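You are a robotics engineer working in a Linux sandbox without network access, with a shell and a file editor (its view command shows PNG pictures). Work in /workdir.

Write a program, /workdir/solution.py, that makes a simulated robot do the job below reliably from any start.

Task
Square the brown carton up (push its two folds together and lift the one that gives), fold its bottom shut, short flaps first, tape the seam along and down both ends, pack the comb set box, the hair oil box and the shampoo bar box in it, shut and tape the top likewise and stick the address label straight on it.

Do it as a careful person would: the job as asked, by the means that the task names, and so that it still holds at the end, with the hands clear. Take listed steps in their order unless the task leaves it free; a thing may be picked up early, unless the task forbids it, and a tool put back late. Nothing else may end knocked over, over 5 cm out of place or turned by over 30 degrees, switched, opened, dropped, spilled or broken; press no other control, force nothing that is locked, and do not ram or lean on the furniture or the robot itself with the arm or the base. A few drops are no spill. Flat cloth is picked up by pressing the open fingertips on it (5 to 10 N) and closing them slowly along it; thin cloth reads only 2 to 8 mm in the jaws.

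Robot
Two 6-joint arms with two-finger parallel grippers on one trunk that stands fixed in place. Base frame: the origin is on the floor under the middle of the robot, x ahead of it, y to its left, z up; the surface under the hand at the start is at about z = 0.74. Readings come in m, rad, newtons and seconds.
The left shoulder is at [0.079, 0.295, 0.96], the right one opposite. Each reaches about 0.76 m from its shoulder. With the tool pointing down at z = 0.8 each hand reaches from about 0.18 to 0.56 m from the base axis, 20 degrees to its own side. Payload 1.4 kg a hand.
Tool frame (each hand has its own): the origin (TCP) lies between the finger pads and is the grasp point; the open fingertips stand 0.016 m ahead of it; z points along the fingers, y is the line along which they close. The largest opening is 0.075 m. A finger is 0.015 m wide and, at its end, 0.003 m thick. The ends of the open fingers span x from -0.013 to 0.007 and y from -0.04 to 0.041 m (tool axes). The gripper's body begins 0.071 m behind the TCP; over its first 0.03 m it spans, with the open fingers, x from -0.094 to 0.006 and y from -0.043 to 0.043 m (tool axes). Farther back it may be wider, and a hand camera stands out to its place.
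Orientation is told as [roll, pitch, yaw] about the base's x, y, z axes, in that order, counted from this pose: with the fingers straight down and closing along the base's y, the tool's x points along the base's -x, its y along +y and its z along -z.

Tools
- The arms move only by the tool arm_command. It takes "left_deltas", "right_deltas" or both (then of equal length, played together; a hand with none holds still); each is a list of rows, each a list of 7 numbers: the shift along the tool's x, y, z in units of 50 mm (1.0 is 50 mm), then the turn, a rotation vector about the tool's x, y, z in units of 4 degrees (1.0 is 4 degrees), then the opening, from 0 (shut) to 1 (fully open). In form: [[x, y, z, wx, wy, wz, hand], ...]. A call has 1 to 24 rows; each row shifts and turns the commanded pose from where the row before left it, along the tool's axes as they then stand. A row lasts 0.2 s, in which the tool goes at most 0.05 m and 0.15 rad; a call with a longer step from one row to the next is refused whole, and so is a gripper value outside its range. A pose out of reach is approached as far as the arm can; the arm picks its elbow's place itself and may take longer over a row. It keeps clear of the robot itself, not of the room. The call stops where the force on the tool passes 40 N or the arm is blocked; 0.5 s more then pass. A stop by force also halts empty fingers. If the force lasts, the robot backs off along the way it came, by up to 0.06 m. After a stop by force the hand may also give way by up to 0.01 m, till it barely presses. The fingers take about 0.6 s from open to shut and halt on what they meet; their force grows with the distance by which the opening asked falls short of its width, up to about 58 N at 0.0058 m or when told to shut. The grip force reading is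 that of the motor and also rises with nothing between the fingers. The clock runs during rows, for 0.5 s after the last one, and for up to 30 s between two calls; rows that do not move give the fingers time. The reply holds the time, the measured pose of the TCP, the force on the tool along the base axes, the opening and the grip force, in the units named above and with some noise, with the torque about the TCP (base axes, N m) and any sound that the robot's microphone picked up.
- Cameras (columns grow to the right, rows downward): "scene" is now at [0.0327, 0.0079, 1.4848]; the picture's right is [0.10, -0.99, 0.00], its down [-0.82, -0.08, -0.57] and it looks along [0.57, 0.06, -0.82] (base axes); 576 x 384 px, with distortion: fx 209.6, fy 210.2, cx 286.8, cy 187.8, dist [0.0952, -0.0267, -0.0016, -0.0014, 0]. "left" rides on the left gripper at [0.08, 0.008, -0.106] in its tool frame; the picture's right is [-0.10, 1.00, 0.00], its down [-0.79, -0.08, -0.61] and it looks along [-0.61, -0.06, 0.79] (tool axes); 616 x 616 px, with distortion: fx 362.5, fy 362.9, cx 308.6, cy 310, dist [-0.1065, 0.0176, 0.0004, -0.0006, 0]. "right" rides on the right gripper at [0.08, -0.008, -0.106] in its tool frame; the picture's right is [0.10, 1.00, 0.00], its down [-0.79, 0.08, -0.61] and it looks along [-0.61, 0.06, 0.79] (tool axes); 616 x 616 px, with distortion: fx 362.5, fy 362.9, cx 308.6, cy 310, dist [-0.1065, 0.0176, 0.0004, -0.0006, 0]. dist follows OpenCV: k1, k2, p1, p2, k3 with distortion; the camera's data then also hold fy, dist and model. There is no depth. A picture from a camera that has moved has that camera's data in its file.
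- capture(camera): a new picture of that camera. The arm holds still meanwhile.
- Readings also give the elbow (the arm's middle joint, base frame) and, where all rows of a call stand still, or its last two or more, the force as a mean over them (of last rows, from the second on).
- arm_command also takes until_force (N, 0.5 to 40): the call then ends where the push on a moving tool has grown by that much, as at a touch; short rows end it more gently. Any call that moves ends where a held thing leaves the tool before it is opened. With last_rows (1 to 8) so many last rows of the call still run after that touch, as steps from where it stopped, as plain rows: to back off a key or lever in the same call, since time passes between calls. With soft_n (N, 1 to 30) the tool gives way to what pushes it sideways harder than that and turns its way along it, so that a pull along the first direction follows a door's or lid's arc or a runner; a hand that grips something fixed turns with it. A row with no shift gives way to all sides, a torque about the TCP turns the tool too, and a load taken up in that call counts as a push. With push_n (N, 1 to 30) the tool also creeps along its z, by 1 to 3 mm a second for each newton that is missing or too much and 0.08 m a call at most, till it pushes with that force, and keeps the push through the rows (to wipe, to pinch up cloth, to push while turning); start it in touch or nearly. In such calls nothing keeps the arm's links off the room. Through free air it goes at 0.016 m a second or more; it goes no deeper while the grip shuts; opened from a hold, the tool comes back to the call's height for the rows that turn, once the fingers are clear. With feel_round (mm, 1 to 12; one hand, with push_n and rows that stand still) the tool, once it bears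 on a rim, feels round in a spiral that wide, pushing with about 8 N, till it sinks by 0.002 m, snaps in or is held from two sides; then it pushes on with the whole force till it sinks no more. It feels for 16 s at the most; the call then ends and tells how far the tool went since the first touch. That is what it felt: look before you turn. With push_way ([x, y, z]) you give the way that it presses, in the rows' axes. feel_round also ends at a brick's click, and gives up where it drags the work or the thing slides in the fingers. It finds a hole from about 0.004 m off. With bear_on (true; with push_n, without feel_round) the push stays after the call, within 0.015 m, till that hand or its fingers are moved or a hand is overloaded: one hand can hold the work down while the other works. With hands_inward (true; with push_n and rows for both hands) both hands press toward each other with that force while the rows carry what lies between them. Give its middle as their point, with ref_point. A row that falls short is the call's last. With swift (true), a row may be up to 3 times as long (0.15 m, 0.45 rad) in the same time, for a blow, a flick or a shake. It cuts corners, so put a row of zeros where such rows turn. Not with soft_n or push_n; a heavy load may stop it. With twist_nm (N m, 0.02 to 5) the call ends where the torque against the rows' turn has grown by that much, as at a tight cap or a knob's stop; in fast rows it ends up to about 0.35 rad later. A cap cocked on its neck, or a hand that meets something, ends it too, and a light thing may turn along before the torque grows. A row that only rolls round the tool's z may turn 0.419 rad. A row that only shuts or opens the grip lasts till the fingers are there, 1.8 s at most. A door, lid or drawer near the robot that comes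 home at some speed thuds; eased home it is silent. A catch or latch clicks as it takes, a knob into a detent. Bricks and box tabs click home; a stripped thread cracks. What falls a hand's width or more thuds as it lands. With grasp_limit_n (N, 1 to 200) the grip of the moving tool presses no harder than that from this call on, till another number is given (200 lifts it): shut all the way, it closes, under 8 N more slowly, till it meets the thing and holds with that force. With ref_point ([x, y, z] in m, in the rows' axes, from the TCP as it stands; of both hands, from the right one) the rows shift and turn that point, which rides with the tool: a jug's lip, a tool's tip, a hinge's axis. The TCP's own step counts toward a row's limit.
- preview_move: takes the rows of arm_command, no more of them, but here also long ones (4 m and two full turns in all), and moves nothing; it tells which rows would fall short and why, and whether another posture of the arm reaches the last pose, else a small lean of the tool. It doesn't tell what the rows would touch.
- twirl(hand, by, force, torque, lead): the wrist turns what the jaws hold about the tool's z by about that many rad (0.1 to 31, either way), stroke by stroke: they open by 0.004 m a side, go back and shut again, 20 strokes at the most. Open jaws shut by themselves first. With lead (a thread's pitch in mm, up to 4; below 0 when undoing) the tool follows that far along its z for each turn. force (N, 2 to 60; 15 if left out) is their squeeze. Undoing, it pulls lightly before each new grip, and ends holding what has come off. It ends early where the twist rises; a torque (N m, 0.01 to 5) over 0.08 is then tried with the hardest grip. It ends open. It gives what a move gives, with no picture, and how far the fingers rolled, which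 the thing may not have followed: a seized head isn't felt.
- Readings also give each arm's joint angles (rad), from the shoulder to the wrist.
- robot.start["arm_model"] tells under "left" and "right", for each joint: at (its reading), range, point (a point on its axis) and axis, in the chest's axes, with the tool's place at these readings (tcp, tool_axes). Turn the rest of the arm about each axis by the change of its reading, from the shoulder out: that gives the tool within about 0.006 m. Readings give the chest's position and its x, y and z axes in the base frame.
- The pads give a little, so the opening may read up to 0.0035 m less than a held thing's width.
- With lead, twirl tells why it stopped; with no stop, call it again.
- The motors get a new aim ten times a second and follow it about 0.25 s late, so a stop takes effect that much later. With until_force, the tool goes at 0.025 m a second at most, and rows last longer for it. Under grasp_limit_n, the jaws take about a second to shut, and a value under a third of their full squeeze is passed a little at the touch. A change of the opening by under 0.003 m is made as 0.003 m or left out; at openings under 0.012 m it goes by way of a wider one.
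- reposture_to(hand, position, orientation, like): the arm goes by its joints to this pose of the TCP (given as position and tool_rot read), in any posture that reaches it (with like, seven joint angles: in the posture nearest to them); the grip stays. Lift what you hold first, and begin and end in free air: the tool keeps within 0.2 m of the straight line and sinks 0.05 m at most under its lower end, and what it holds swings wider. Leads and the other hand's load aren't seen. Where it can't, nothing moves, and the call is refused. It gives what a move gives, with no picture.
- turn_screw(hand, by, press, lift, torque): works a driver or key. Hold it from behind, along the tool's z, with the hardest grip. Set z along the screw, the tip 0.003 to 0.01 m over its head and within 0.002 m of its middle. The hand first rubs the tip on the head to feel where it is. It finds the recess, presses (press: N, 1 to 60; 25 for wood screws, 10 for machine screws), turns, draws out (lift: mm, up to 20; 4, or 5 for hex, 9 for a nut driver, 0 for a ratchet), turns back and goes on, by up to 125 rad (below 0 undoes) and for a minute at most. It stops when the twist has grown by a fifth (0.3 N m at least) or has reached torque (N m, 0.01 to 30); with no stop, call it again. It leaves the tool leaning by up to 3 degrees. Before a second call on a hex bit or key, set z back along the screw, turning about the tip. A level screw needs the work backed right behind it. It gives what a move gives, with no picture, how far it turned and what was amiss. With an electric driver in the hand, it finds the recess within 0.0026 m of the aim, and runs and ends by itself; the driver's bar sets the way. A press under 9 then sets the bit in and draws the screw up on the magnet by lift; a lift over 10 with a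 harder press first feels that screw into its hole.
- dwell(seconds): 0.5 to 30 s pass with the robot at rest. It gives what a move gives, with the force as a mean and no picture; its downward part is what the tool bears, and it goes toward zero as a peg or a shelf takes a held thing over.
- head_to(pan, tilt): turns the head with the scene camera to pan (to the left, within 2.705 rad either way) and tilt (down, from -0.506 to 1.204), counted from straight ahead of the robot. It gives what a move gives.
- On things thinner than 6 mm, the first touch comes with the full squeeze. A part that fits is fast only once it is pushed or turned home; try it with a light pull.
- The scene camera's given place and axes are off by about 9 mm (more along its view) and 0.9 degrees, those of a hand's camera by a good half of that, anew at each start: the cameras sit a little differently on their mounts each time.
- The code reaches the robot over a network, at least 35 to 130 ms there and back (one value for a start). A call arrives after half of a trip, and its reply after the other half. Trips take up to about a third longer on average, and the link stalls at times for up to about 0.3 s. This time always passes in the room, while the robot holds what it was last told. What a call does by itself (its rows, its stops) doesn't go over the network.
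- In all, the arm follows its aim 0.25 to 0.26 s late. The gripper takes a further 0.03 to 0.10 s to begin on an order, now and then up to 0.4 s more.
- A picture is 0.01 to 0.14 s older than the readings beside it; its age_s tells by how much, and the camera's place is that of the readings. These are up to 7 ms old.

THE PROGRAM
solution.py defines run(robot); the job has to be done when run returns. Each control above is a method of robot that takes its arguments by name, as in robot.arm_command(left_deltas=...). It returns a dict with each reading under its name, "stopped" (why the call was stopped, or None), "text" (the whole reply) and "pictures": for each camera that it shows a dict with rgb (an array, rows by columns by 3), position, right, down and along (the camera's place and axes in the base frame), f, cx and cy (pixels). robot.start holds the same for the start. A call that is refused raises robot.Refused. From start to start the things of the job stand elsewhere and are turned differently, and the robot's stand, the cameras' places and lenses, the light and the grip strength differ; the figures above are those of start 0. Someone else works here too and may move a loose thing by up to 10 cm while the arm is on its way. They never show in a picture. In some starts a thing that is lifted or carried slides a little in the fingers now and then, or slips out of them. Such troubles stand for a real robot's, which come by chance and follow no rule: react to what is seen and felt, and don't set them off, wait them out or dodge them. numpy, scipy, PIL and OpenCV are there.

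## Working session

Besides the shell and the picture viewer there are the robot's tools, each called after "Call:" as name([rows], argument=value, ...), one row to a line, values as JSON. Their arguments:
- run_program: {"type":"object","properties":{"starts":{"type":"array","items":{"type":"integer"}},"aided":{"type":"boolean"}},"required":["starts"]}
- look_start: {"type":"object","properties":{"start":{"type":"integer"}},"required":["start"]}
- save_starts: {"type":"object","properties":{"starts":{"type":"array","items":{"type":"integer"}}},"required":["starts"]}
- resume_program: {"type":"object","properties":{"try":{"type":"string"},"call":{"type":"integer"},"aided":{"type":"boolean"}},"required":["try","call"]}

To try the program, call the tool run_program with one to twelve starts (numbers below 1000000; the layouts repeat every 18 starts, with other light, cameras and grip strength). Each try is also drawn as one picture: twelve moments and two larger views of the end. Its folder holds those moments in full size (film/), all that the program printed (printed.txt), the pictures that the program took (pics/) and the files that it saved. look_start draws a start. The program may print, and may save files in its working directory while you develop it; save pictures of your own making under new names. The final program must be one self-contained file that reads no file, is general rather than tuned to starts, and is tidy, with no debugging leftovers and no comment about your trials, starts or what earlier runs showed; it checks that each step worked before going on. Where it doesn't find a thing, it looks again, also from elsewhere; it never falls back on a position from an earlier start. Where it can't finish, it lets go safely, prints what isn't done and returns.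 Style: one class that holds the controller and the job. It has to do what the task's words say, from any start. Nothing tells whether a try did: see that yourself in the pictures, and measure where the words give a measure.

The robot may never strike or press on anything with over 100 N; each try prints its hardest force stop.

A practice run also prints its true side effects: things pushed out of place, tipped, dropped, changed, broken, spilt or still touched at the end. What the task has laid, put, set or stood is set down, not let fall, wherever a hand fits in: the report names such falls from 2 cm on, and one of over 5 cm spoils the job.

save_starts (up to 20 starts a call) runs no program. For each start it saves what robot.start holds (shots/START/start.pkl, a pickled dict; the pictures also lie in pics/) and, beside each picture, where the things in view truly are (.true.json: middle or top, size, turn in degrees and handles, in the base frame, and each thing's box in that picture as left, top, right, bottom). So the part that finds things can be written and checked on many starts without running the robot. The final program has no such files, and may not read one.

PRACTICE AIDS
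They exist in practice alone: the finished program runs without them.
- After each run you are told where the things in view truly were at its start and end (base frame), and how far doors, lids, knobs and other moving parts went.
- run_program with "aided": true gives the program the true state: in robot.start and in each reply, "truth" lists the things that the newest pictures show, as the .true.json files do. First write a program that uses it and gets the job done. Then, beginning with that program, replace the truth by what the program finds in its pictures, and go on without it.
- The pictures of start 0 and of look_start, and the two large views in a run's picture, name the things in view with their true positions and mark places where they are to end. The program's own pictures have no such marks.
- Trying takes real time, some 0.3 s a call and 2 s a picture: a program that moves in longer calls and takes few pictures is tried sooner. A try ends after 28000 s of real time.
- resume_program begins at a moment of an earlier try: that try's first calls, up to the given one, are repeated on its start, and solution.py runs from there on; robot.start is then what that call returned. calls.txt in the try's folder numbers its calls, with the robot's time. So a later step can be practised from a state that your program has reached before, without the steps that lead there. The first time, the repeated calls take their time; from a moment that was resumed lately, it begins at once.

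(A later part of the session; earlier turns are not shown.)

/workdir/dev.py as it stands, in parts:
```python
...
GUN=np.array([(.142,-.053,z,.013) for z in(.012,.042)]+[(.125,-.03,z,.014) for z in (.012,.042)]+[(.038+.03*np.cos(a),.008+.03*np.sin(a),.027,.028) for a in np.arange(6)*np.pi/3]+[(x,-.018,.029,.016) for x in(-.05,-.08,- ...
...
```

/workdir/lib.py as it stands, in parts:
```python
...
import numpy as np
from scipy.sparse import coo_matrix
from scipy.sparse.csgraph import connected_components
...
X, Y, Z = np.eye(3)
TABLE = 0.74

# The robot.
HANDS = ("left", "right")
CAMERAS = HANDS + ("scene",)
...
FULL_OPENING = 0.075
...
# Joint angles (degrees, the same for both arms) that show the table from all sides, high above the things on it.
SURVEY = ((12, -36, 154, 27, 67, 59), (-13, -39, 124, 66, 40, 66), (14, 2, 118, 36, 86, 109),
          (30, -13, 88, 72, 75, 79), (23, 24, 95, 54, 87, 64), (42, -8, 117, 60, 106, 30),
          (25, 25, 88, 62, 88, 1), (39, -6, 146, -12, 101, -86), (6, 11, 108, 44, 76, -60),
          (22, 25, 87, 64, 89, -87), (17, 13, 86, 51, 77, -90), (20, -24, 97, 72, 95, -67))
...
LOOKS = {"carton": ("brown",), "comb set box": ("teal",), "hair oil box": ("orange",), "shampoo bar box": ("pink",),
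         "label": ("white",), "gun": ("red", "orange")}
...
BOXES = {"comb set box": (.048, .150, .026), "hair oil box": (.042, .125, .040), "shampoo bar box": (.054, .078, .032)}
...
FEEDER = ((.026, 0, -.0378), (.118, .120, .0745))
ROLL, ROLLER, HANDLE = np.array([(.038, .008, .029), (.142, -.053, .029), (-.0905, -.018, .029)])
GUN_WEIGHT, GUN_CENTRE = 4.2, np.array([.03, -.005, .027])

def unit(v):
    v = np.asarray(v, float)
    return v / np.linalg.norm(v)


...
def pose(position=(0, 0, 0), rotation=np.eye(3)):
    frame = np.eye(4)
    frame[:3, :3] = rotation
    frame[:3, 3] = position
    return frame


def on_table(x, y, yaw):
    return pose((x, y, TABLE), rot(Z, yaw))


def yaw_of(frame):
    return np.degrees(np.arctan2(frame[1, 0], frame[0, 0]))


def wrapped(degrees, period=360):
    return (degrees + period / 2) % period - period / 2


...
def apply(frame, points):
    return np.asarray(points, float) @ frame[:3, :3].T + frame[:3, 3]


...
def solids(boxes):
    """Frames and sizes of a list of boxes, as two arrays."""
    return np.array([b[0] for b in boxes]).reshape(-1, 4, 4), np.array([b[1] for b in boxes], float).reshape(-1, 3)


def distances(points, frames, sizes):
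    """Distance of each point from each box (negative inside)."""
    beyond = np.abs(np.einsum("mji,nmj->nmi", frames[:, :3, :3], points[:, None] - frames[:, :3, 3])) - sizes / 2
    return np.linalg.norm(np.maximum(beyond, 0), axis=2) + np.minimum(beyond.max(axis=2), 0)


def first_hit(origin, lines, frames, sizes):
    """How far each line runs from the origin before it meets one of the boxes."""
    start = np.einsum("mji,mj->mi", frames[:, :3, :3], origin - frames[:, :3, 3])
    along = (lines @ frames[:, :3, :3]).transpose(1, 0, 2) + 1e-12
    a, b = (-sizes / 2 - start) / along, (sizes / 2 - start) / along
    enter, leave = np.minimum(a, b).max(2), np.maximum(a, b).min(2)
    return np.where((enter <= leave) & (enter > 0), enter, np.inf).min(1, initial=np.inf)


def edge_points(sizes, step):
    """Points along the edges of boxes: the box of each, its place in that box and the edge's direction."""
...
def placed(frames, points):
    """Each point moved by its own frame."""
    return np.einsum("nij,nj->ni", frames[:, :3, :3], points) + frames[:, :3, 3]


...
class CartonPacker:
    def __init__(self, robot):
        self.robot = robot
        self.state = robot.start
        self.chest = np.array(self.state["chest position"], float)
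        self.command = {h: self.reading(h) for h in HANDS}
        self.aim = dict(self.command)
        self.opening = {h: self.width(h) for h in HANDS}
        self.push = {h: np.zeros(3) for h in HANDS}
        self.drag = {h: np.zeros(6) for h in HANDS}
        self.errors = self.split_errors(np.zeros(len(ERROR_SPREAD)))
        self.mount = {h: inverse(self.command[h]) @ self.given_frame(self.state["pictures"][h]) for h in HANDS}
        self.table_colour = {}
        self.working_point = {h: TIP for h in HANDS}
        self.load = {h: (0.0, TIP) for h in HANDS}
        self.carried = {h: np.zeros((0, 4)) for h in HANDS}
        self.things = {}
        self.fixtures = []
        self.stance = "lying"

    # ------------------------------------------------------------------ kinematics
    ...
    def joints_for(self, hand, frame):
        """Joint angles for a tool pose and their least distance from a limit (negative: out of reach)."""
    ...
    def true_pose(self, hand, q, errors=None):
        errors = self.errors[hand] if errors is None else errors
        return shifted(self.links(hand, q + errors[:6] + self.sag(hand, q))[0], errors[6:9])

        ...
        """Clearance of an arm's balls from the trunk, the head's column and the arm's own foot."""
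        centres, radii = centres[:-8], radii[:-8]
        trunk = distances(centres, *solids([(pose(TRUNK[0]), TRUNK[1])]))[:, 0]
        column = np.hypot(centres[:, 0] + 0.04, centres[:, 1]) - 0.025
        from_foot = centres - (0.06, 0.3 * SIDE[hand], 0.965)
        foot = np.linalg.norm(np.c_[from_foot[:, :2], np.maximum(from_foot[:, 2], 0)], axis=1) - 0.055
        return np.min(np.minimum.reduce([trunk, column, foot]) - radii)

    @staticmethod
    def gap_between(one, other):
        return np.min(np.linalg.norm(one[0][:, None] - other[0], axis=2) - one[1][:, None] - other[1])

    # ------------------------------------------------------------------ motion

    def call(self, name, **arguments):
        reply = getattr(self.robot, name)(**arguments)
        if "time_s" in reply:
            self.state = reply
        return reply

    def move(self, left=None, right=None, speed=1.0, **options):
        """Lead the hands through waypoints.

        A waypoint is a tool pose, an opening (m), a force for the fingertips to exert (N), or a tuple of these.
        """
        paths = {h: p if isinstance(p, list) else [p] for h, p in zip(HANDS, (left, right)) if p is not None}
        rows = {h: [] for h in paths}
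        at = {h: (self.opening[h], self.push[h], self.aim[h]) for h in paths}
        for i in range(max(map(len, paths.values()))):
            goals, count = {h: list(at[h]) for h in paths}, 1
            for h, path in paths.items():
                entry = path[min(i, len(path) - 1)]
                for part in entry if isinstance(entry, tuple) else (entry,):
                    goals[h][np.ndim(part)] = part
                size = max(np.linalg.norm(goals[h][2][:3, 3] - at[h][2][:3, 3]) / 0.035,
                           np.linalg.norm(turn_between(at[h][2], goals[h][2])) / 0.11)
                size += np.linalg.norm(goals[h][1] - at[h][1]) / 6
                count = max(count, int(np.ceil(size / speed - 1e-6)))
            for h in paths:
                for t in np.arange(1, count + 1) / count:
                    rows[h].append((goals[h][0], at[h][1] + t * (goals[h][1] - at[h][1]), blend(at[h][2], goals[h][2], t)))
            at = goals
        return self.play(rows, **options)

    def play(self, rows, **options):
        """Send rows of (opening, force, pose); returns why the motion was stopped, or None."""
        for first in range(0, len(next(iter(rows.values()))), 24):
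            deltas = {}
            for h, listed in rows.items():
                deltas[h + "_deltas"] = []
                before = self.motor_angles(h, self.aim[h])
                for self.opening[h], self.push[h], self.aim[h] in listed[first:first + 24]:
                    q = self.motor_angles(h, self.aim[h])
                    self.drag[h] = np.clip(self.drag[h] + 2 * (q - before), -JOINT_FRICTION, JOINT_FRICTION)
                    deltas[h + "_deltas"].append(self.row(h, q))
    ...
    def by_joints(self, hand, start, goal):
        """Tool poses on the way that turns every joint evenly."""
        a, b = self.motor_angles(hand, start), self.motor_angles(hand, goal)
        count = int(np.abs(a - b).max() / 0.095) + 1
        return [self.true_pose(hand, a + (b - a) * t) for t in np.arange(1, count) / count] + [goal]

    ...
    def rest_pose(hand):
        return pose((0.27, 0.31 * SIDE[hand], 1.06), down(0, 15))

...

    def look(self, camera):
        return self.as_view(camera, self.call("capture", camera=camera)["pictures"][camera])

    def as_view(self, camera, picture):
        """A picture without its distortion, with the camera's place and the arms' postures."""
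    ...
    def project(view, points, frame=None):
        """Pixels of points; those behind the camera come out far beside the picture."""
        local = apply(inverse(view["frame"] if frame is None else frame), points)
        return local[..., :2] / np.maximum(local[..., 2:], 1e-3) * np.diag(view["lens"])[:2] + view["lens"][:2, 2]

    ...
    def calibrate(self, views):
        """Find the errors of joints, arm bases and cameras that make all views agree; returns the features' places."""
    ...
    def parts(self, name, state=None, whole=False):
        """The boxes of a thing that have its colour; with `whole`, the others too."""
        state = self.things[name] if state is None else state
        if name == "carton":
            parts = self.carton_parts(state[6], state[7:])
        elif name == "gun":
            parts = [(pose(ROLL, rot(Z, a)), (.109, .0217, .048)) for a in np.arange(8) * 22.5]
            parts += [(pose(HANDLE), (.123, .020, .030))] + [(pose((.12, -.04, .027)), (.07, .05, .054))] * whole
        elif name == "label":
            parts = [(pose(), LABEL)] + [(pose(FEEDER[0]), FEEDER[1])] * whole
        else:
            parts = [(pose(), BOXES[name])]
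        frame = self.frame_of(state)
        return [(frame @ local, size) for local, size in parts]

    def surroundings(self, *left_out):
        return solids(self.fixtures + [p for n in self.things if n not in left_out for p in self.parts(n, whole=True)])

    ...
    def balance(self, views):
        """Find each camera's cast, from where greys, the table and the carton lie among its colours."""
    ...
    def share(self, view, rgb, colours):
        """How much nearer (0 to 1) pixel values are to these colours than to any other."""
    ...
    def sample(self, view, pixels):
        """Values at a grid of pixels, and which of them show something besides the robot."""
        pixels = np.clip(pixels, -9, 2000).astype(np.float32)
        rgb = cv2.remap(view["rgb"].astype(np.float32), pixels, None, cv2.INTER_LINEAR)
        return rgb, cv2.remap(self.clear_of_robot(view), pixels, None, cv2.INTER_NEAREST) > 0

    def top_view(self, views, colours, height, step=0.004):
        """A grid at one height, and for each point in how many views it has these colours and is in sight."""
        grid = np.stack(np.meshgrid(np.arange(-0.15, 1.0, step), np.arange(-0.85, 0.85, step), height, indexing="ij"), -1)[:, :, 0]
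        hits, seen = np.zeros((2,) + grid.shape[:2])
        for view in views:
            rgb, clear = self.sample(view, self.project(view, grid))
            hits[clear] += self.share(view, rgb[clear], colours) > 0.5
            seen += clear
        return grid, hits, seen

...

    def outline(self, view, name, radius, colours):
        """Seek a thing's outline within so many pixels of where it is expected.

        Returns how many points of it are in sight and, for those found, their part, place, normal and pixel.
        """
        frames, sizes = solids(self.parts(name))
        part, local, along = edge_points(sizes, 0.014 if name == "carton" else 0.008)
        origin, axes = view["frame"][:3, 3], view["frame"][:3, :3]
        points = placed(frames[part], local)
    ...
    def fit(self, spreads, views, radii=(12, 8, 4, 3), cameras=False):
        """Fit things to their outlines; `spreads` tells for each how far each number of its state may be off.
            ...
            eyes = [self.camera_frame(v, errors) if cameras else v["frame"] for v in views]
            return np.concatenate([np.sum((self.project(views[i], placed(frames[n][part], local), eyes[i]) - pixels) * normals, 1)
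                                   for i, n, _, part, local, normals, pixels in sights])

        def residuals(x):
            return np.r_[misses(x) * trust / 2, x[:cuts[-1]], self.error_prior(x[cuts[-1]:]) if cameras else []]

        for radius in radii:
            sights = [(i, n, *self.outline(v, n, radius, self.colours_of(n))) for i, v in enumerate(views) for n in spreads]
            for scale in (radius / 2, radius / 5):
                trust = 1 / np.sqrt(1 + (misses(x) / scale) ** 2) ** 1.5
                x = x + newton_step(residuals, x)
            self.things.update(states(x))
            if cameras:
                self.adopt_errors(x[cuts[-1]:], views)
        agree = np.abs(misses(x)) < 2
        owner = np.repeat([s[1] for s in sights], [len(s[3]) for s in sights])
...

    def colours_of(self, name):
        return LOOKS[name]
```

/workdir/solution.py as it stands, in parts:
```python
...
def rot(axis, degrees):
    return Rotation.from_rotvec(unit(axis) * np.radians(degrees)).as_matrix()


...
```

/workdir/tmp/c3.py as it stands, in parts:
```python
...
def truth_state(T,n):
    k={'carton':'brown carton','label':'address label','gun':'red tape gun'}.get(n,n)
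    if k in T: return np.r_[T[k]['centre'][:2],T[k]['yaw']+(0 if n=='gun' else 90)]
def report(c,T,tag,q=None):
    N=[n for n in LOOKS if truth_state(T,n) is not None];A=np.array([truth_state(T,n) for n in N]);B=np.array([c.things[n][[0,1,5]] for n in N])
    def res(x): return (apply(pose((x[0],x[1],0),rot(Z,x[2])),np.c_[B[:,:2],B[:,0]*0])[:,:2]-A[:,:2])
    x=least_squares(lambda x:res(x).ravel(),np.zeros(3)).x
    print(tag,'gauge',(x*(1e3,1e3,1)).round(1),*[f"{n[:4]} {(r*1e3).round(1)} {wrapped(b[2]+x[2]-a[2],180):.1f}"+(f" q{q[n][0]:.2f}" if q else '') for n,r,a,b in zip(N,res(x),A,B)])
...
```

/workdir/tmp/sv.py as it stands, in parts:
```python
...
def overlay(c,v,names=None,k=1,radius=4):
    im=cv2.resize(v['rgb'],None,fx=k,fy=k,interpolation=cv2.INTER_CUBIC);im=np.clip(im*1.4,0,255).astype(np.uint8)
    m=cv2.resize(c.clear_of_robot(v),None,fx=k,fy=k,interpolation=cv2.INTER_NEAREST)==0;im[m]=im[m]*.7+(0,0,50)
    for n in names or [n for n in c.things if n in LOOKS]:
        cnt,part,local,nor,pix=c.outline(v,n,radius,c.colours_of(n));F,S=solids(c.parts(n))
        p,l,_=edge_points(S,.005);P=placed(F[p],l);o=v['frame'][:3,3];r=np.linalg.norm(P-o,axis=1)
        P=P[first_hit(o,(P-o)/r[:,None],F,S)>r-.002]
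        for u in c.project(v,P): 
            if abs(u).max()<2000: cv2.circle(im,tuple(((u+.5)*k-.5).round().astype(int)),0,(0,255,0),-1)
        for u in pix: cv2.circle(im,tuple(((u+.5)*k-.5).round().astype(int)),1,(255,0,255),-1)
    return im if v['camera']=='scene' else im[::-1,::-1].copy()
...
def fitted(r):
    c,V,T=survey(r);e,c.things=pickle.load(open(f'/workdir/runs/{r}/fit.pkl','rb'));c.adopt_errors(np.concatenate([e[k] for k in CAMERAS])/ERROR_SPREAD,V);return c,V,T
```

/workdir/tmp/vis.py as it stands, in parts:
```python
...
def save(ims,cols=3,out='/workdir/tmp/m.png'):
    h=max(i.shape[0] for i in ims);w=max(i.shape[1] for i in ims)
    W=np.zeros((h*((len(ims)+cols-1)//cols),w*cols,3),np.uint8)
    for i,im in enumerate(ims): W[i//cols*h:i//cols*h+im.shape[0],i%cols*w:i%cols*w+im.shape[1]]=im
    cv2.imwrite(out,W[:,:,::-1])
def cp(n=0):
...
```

```bash
cd /workdir; cat > tmp/c8.py <<'E'
from c3 import *
def model(g): return [(pose((g[0],g[1],g[2]),rot(Z,a)),(g[3],g[3]*.199,g[4])) for a in np.arange(8)*22.5]+[(pose(g[5:8]),g[8:11])]
for r in('068_start16','068_start13'):
    c,V,T=fitted(r);N=[n for n in LOOKS if n!='gun'];A=np.array([truth_state(T,n) for n in N]);B=np.array([c.things[n][[0,1,5]] for n in N])
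    dy=np.mean(wrapped(B[:,2]-A[:,2],180)[0]);G=pose((*B[0,:2],0),rot(Z,dy))@pose((*-A[0,:2],0))@on_table(*truth_state(T,'gun'))
    g=np.r_[ROLL,.109,.048,HANDLE,.123,.02,.03];old=c.parts
    c.parts=lambda n,state=None,whole=False:[(G@f,s) for f,s in model(g)] if n=='gun' else old(n,state,whole)
    for rad in(8,6,4,4):
        S=[(v,)+c.outline(v,'gun',rad,LOOKS['gun'])[1:] for v in V];s0=solids(model(g))[1]
        def f(x):
            F,s=solids(model(x));return np.concatenate([np.sum((c.project(v,apply(G,placed(F[p],l/s0[p]*s[p])))-u)*n,1) for v,p,l,n,u in S])
        o=least_squares(f,g,loss='cauchy',f_scale=1,x_scale=.001);g=o.x
    print(r,g.round(4),np.median(abs(f(g))),len(f(g)))
E
cd tmp; OMP_NUM_THREADS=1 python3 c8.py
```

```text
068_start16 [ 0.0391  0.0091  0.0304  0.104   0.0533 -0.0849 -0.0201  0.032   0.1303  0.0153  0.0317] 0.6315393235374298 971
068_start13 [ 0.039   0.009   0.0311  0.1049  0.0518 -0.0852 -0.0163  0.0359  0.1252  0.0188  0.03  ] 0.47647717454742833 749
```

```bash
cd /workdir; python3 - <<'E'
s=open('src/00_head.py').read()
s=s.replace("[(.038, .008, .029), (.142, -.053, .029), (-.0905, -.018, .029)]","[(.039, .009, .0305), (.142, -.053, .029), (-.087, -.018, .034)]")
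open('src/00_head.py','w').write(s)
s=open('src/25_things.py').read()
s=s.replace("(.109, .0217, .048)","(.104, .0207, .052)").replace("(.123, .020, .030)","(.128, .018, .031)")
open('src/25_things.py','w').write(s)
E
cat src/[0-8]*.py > lib.py; cat > tmp/c9.py <<'E'
from c3 import *
ims=[]
for r in('068_start4','068_start13','068_start16','068_start17'):
    c,V,T=fitted(r);g,h,s=c.top_view(V,('table',),TABLE);_,y,_=c.top_view(V,('yellow',),TABLE+.015)
    im=np.dstack([h/(s+.01),np.minimum(h/2,1),y/(s+.01)]);im=(im*255).astype(np.uint8);im[s==0]=(60,60,60)
    for p in c.points:
        i,j=int((p[0]+.15)/.004),int((p[1]+.85)/.004)
        if p[2]>.83 and 0<=i<im.shape[0] and 0<=j<im.shape[1]: im[i,j]=(255,255,255)
    ims.append(cv2.resize(im[::-1,::-1],None,fx=1.7,fy=1.7,interpolation=cv2.INTER_NEAREST))
save(ims,2)
E
cd tmp; OMP_NUM_THREADS=1 python3 c9.py
```

```text
(no output)
```

View /workdir/tmp/m.png

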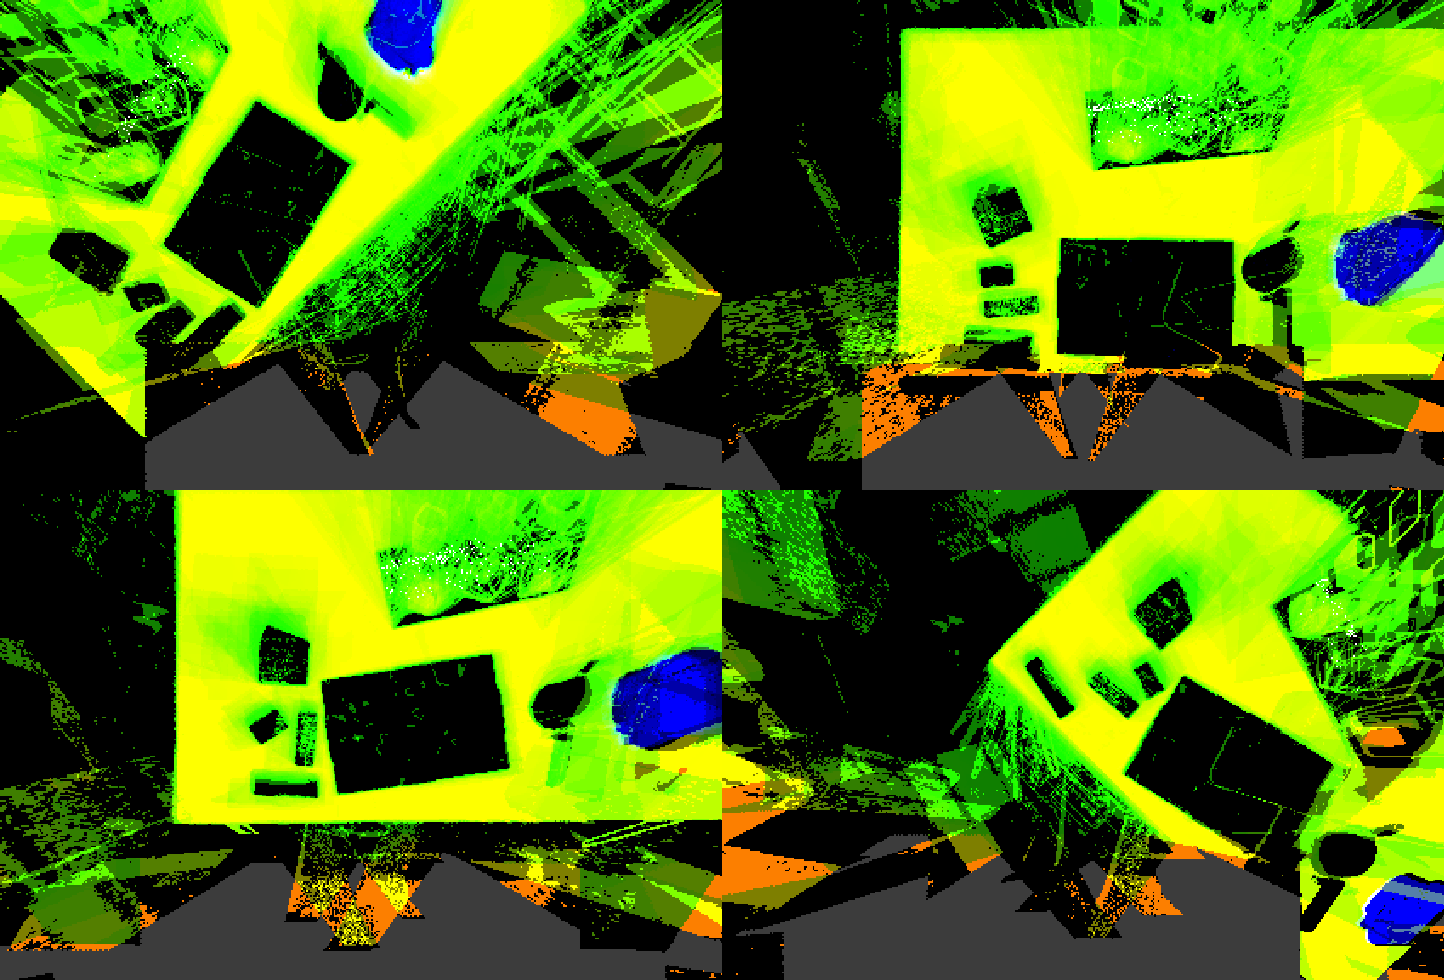

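```bash
cd /workdir; python3 - <<'E'
s=open('src/25_things.py').read()
a=s.index("    def top_view(");b=s.index("    def outline(")
s=s[:a]+'''    @staticmethod
    def grid(xs, ys, height):
        return np.stack(np.meshgrid(np.arange(*xs, CELL), np.arange(*ys, CELL), height, indexing="ij"), -1)[:, :, 0]

    def top_view(self, views, colours, height):
        """A map of one height: from +1 where all views show these colours to -1 where none does."""
        grid = self.grid(*MAP, height)
        hits, seen = np.zeros((2,) + grid.shape[:2], np.float32)
        for view in views:
            rgb, clear = self.sample(view, self.project(view, grid))
            hits[clear] += self.share(view, rgb[clear], colours) > 0.5
            seen += clear
        return (2 * hits - seen) / (seen + 0.2)

    def best_match(self, evidence, template, turns):
        """Score, x, y and yaw at which a square template fits a map best."""
        best, middle = (-np.inf,), (len(template) - 1) / 2
        for yaw in turns:
            turn = cv2.getRotationMatrix2D((middle, middle), float(yaw), 1)
            score = cv2.filter2D(evidence, -1, cv2.warpAffine(template.astype(np.float32), turn, template.shape),
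                                 borderType=cv2.BORDER_CONSTANT)
            i, j = np.unravel_index(score.argmax(), score.shape)
            best = max(best, (score[i, j] / np.abs(template).sum(), MAP[0][0] + i * CELL, MAP[1][0] + j * CELL, yaw))
        return best

    def search(self, name, views, turns):
        """Move a thing's state to where its footprint best covers its colour, at any of these yaws."""
        state = self.things[name] * np.r_[0, 0, 1, 1, 1, 0, np.ones(len(self.things[name]) - 6)]
        frames, sizes = solids(self.parts(name, state))
        top = np.max(frames[:, 2, 3] + np.sum(np.abs(frames[:, 2, :3]) * sizes, 1) / 2)
        reach = (np.max(np.linalg.norm(frames[:, :2, 3], axis=1) + np.linalg.norm(sizes, axis=1) / 2) // CELL + 5) * CELL
        cells = self.grid((-reach, reach + CELL / 2), (-reach, reach + CELL / 2), 2.0)
        lines = unit((0.002, 0.002, -1)) * np.ones((cells[..., 0].size, 1))
        inside = binary_fill_holes(np.isfinite(first_hit(cells.reshape(-1, 3), lines, frames, sizes + 0.002)).reshape(cells.shape[:2]))
        template = 1.7 * inside - 0.7 * binary_dilation(inside, iterations=4)
        state[[0, 1, 5]] = self.best_match(self.top_view(views, self.colours[name], top - 0.002), template, turns)[1:]
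        self.things[name] = state

'''+s[b:]
s=s.replace("self.colours_of(n)","self.colours[n]")
s=s[:s.index("\n    def colours_of")]
open('src/25_things.py','w').write(s)
s=open('src/00_head.py').read()
s=s.replace('''    start = np.einsum("mji,mj->mi", frames[:, :3, :3], origin - frames[:, :3, 3])''','''    start = np.einsum("mji,...mj->...mi", frames[:, :3, :3], origin[..., None, :] - frames[:, :3, 3])''')
s=s.replace("from the origin before","from its origin before")
s=s.replace("from scipy.sparse import coo","from scipy.ndimage import binary_dilation, binary_fill_holes\nfrom scipy.sparse import coo")
s=s.replace("TABLE = 0.74\n","TABLE = 0.74\nMAP, CELL = ((-0.15, 1.0), (-0.85, 0.85)), 0.004\n")
s=s.replace("        self.things = {}\n","        self.things = {}\n        self.colours = dict(LOOKS)\n")
s=s.replace("        self.fixtures = []\n","        self.fixtures = []\n        self.table_corner = None\n")
s=s.replace("GUN_WEIGHT, GUN","LEAFLET = (.420, .285, 18)\nGUN_WEIGHT, GUN")
open('src/00_head.py','w').write(s)
E
cat > src/30_survey.py <<'E'

    # ------------------------------------------------------------------ the room

    def survey(self):
        """Look at the table from all sides, calibrate the robot on those views and find everything."""
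        views = []
        for angles in (REST,) + SURVEY + (REST,):
            self.move(**{h: [(f, FULL_OPENING) for f in self.by_joints(h, self.aim[h], self.true_pose(h, np.radians(angles)))]
                         for h in HANDS}, speed=1.25)
            views += self.looks(*(CAMERAS if angles in (REST, SURVEY[1], SURVEY[4], SURVEY[8]) else HANDS))
        self.take_in(views)

    def take_in(self, views):
        self.balance(views)
        self.calibrate(views)
        self.things["carton"] = np.r_[0, 0, TABLE, 0, 0, 0, 2, np.zeros(4)]
        self.search("carton", views, range(-88, 90, 4))
        for name, height in [("gun", 0), ("label", 0.075)] + [(n, size[2] / 2) for n, size in BOXES.items()]:
            self.things[name] = np.array([0, 0, TABLE + height, 0, 0, 0])
            self.search(name, views, self.things["carton"][5] + np.arange(-90, 270 if name == "gun" else 90, 5))
        spreads = {n: np.r_[ON_TABLE, np.zeros(len(state) - 6)] for n, state in self.things.items()}
        self.fit(spreads, views, (8, 4))
        self.seen = self.fit(spreads, views, (6, 4, 3), cameras=True)
        self.map_room(views)

    def map_room(self, views):
        """Find the table's corner by the side wall, and the things that have to be left alone."""
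        cells, heading = self.grid(*MAP, TABLE), self.things["carton"][5]
        frames, sizes = self.surroundings()
        taken = distances(cells.reshape(-1, 3), frames, sizes + (0, 0, 0.15)).min(1).reshape(cells.shape[:2]) < 0.015
        table = np.where(taken, 1, self.top_view(views, ("table",), TABLE)).astype(np.float32)
        near, bins, best = np.linalg.norm(cells[..., :2], axis=2) < 0.8, np.arange(-1, 1, CELL), (-np.inf,)
        for yaw in np.arange(-25, 26) + np.round(heading):
            local = cells[near] @ rot(Z, yaw)
            sums = np.histogram2d(-local[:, 0], local[:, 1], bins, weights=table[near] - 0.1)[0].cumsum(0).cumsum(1)
            i, j = np.unravel_index(sums.argmax(), sums.shape)
            best = max(best, (sums[i, j], yaw, -bins[i + 1], bins[j + 1]))
        self.table_corner = on_table(0, 0, best[1]) @ pose((*best[2:], 0))
        self.fixtures = [(self.table_corner @ pose((1, -1, -0.1)), (2.02, 2, 0.2)), (self.table_corner @ pose((0, 0.1, 0)), (4, 0.2, 2))]

        width, length, lean = LEAFLET
        x, y, _ = np.moveaxis(self.grid(*[(-0.26, 0.261)] * 2, 0), 2, 0)
        sheet = (x > 0) & (x < 0.07) & (np.abs(y) < width / 2)
        template = 2.0 * sheet - ((x > -0.04) & (x < 0.07) & (np.abs(y) < width / 2 + 0.03))
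        evidence = np.where(taken, 0, self.top_view(views, ("white",), TABLE) - table + 0.5).astype(np.float32) / 2
        self.leaflet = score, *foot = self.best_match(evidence, template, best[1] + np.arange(-30, 31, 2))
        if score > 0.2:
            self.fixtures.append((on_table(*foot) @ pose(rotation=rot(Y, lean)) @ pose((0.04, 0, length / 2)), (0.09, width + 0.02, length)))

        cloth = (self.top_view(views, ("yellow",), TABLE + 0.015) > 0).astype(np.uint8)
        for contour in cv2.findContours(cloth, cv2.RETR_EXTERNAL, cv2.CHAIN_APPROX_NONE)[0]:
            if cv2.contourArea(contour) * CELL ** 2 > 0.004:
                centre, size, yaw = cv2.minAreaRect(cells[contour[:, 0, 1], contour[:, 0, 0], :2].astype(np.float32))
                self.fixtures.append((on_table(*centre, yaw), (*size, 0.07)))
E
python3 - <<'E'
s=open('/workdir/src/00_head.py').read()
s=s.replace("SURVEY = (","REST = (0, -17, 103, 79, 90, 0)\nSURVEY = (")
s=s.replace("LEAFLET = ","ON_TABLE = np.array([.01, .01, 0, 0, 0, 5])\nLEAFLET = ")
open('/workdir/src/00_head.py','w').write(s)
s=open('/workdir/src/20_calib.py').read()
s=s.replace('''    def look(self, camera):
        return self.as_view(camera, self.call("capture", camera=camera)["pictures"][camera])
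''','''    def looks(self, *cameras):
        """Views from these cameras, once the arms have come to rest."""
        self.call("dwell", seconds=0.6)
        return [self.as_view(c, self.call("capture", camera=c)["pictures"][c]) for c in cameras]
''')
open('/workdir/src/20_calib.py','w').write(s)
E
cat src/[0-8]*.py > lib.py; sed -i 's/c.colours_of(n)/c.colours[n]/g' tmp/*.py; cat >> tmp/sv.py <<'E'
def plan(c,V=None,k=1.5):
    g=c.grid(*MAP,TABLE);im=np.zeros(g.shape,np.float32);w=np.zeros(g.shape[:2])+1e-3
    for v in V or []:
        rgb,cl=c.sample(v,c.project(v,g));im[cl]+=rgb[cl];w+=cl
    im=cv2.resize(np.clip(im/w[...,None]*1.4,0,255).astype(np.uint8),None,fx=k,fy=k)
    F,S=c.surroundings();p,l,_=edge_points(S,.006);P=placed(F[p],l)
    for x,y,z in P: cv2.circle(im,(int((y-MAP[1][0])/CELL*k),int((x-MAP[0][0])/CELL*k)),0,(0,255,0),-1)
    return im[::-1,::-1]
E
cat > tmp/c10.py <<'E'
from c3 import *
ims=[]
for r in sys.argv[2:]:
    c,V,T=survey(r);c.calibrate=lambda v:0;t=time.time();c.take_in(V);report(c,T,r,c.seen);print(time.time()-t,c.table_corner[:2,3],yaw_of(c.table_corner),np.round(c.leaflet,3))
    ims.append(plan(c,V));pickle.dump((c.errors,c.things),open(f'/workdir/runs/{r}/fit.pkl','wb'))
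save(ims,2,sys.argv[1])
E
cd tmp; export OMP_NUM_THREADS=1; python3 -c "
from vis import *
c=cp(0);print(np.degrees(c.joints_for('left',c.rest_pose('left'))[0]))"; python3 c10.py m0.png 068_start4 068_start17 > a.txt & python3 c10.py m1.png 068_start13 068_start16; wait; cat a.txt; python3 -c "
import cv2,numpy as np;cv2.imwrite('m.png',np.vstack([cv2.imread('m0.png'),cv2.imread('m1.png')]))"
```

```text
[ -2.7048 -14.4387  97.8431  81.6115  89.3002  -2.6127]
068_start13 gauge [ 3.9 -1.1  0.3] cart [ 0.  -1.5] -0.0 q0.91 comb [-0.1  0.6] 0.7 q0.73 hair [0.1 0.1] 0.0 q0.65 sham [-0.2  0.4] 0.7 q0.92 labe [0.4 1.1] 0.5 q0.86 gun [-0.2 -0.9] -0.1 q0.76
12.419227123260498 [0.1236 0.4339] -1.0 [ 0.541  0.618 -0.214  5.   ]
068_start16 gauge [-0.1  1.1 -0.3] cart [ 0.8 -1.8] -0.2 q0.90 comb [-0.7  0.5] -0.0 q0.81 hair [0.3 0.4] 0.4 q0.86 sham [-0.2  1.2] 0.2 q0.96 labe [0.2 1.1] -0.8 q0.91 gun [-0.4 -1.4] 0.1 q0.82
12.381242752075195 [0.22  0.432] 0.0 [ 0.466  0.718 -0.278 12.   ]
068_start4 gauge [-99.4  95.4  -3.2] cart [-85.1  67.5] -4.0 q0.92 comb [-81.5  82.5] -3.3 q0.69 hair [ 411.9 -351.3] 10.8 q0.20 sham [-72.4  78.7] -4.3 q0.67 labe [-66.7  74.9] -4.1 q0.70 gun [-106.2   47.7] -5.1 q0.78
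12.369927644729614 [-0.0263  0.5254] 42.0 [ 0.331  0.718  0.394 62.   ]
068_start17 gauge [ 2.3 -1.3  0. ] cart [ 0.4 -1.3] -0.2 q0.90 comb [0.6 2.2] 0.5 q0.86 hair [0.8 0.4] 0.5 q0.84 sham [0.9 0.3] 0.1 q0.89 labe [1.2 1.5] 0.1 q0.92 gun [-3.8 -3.1] -1.4 q0.81
12.258058786392212 [0.6021 0.2224] -47.0 [  0.424   0.57   -0.526 -59.   ]
```

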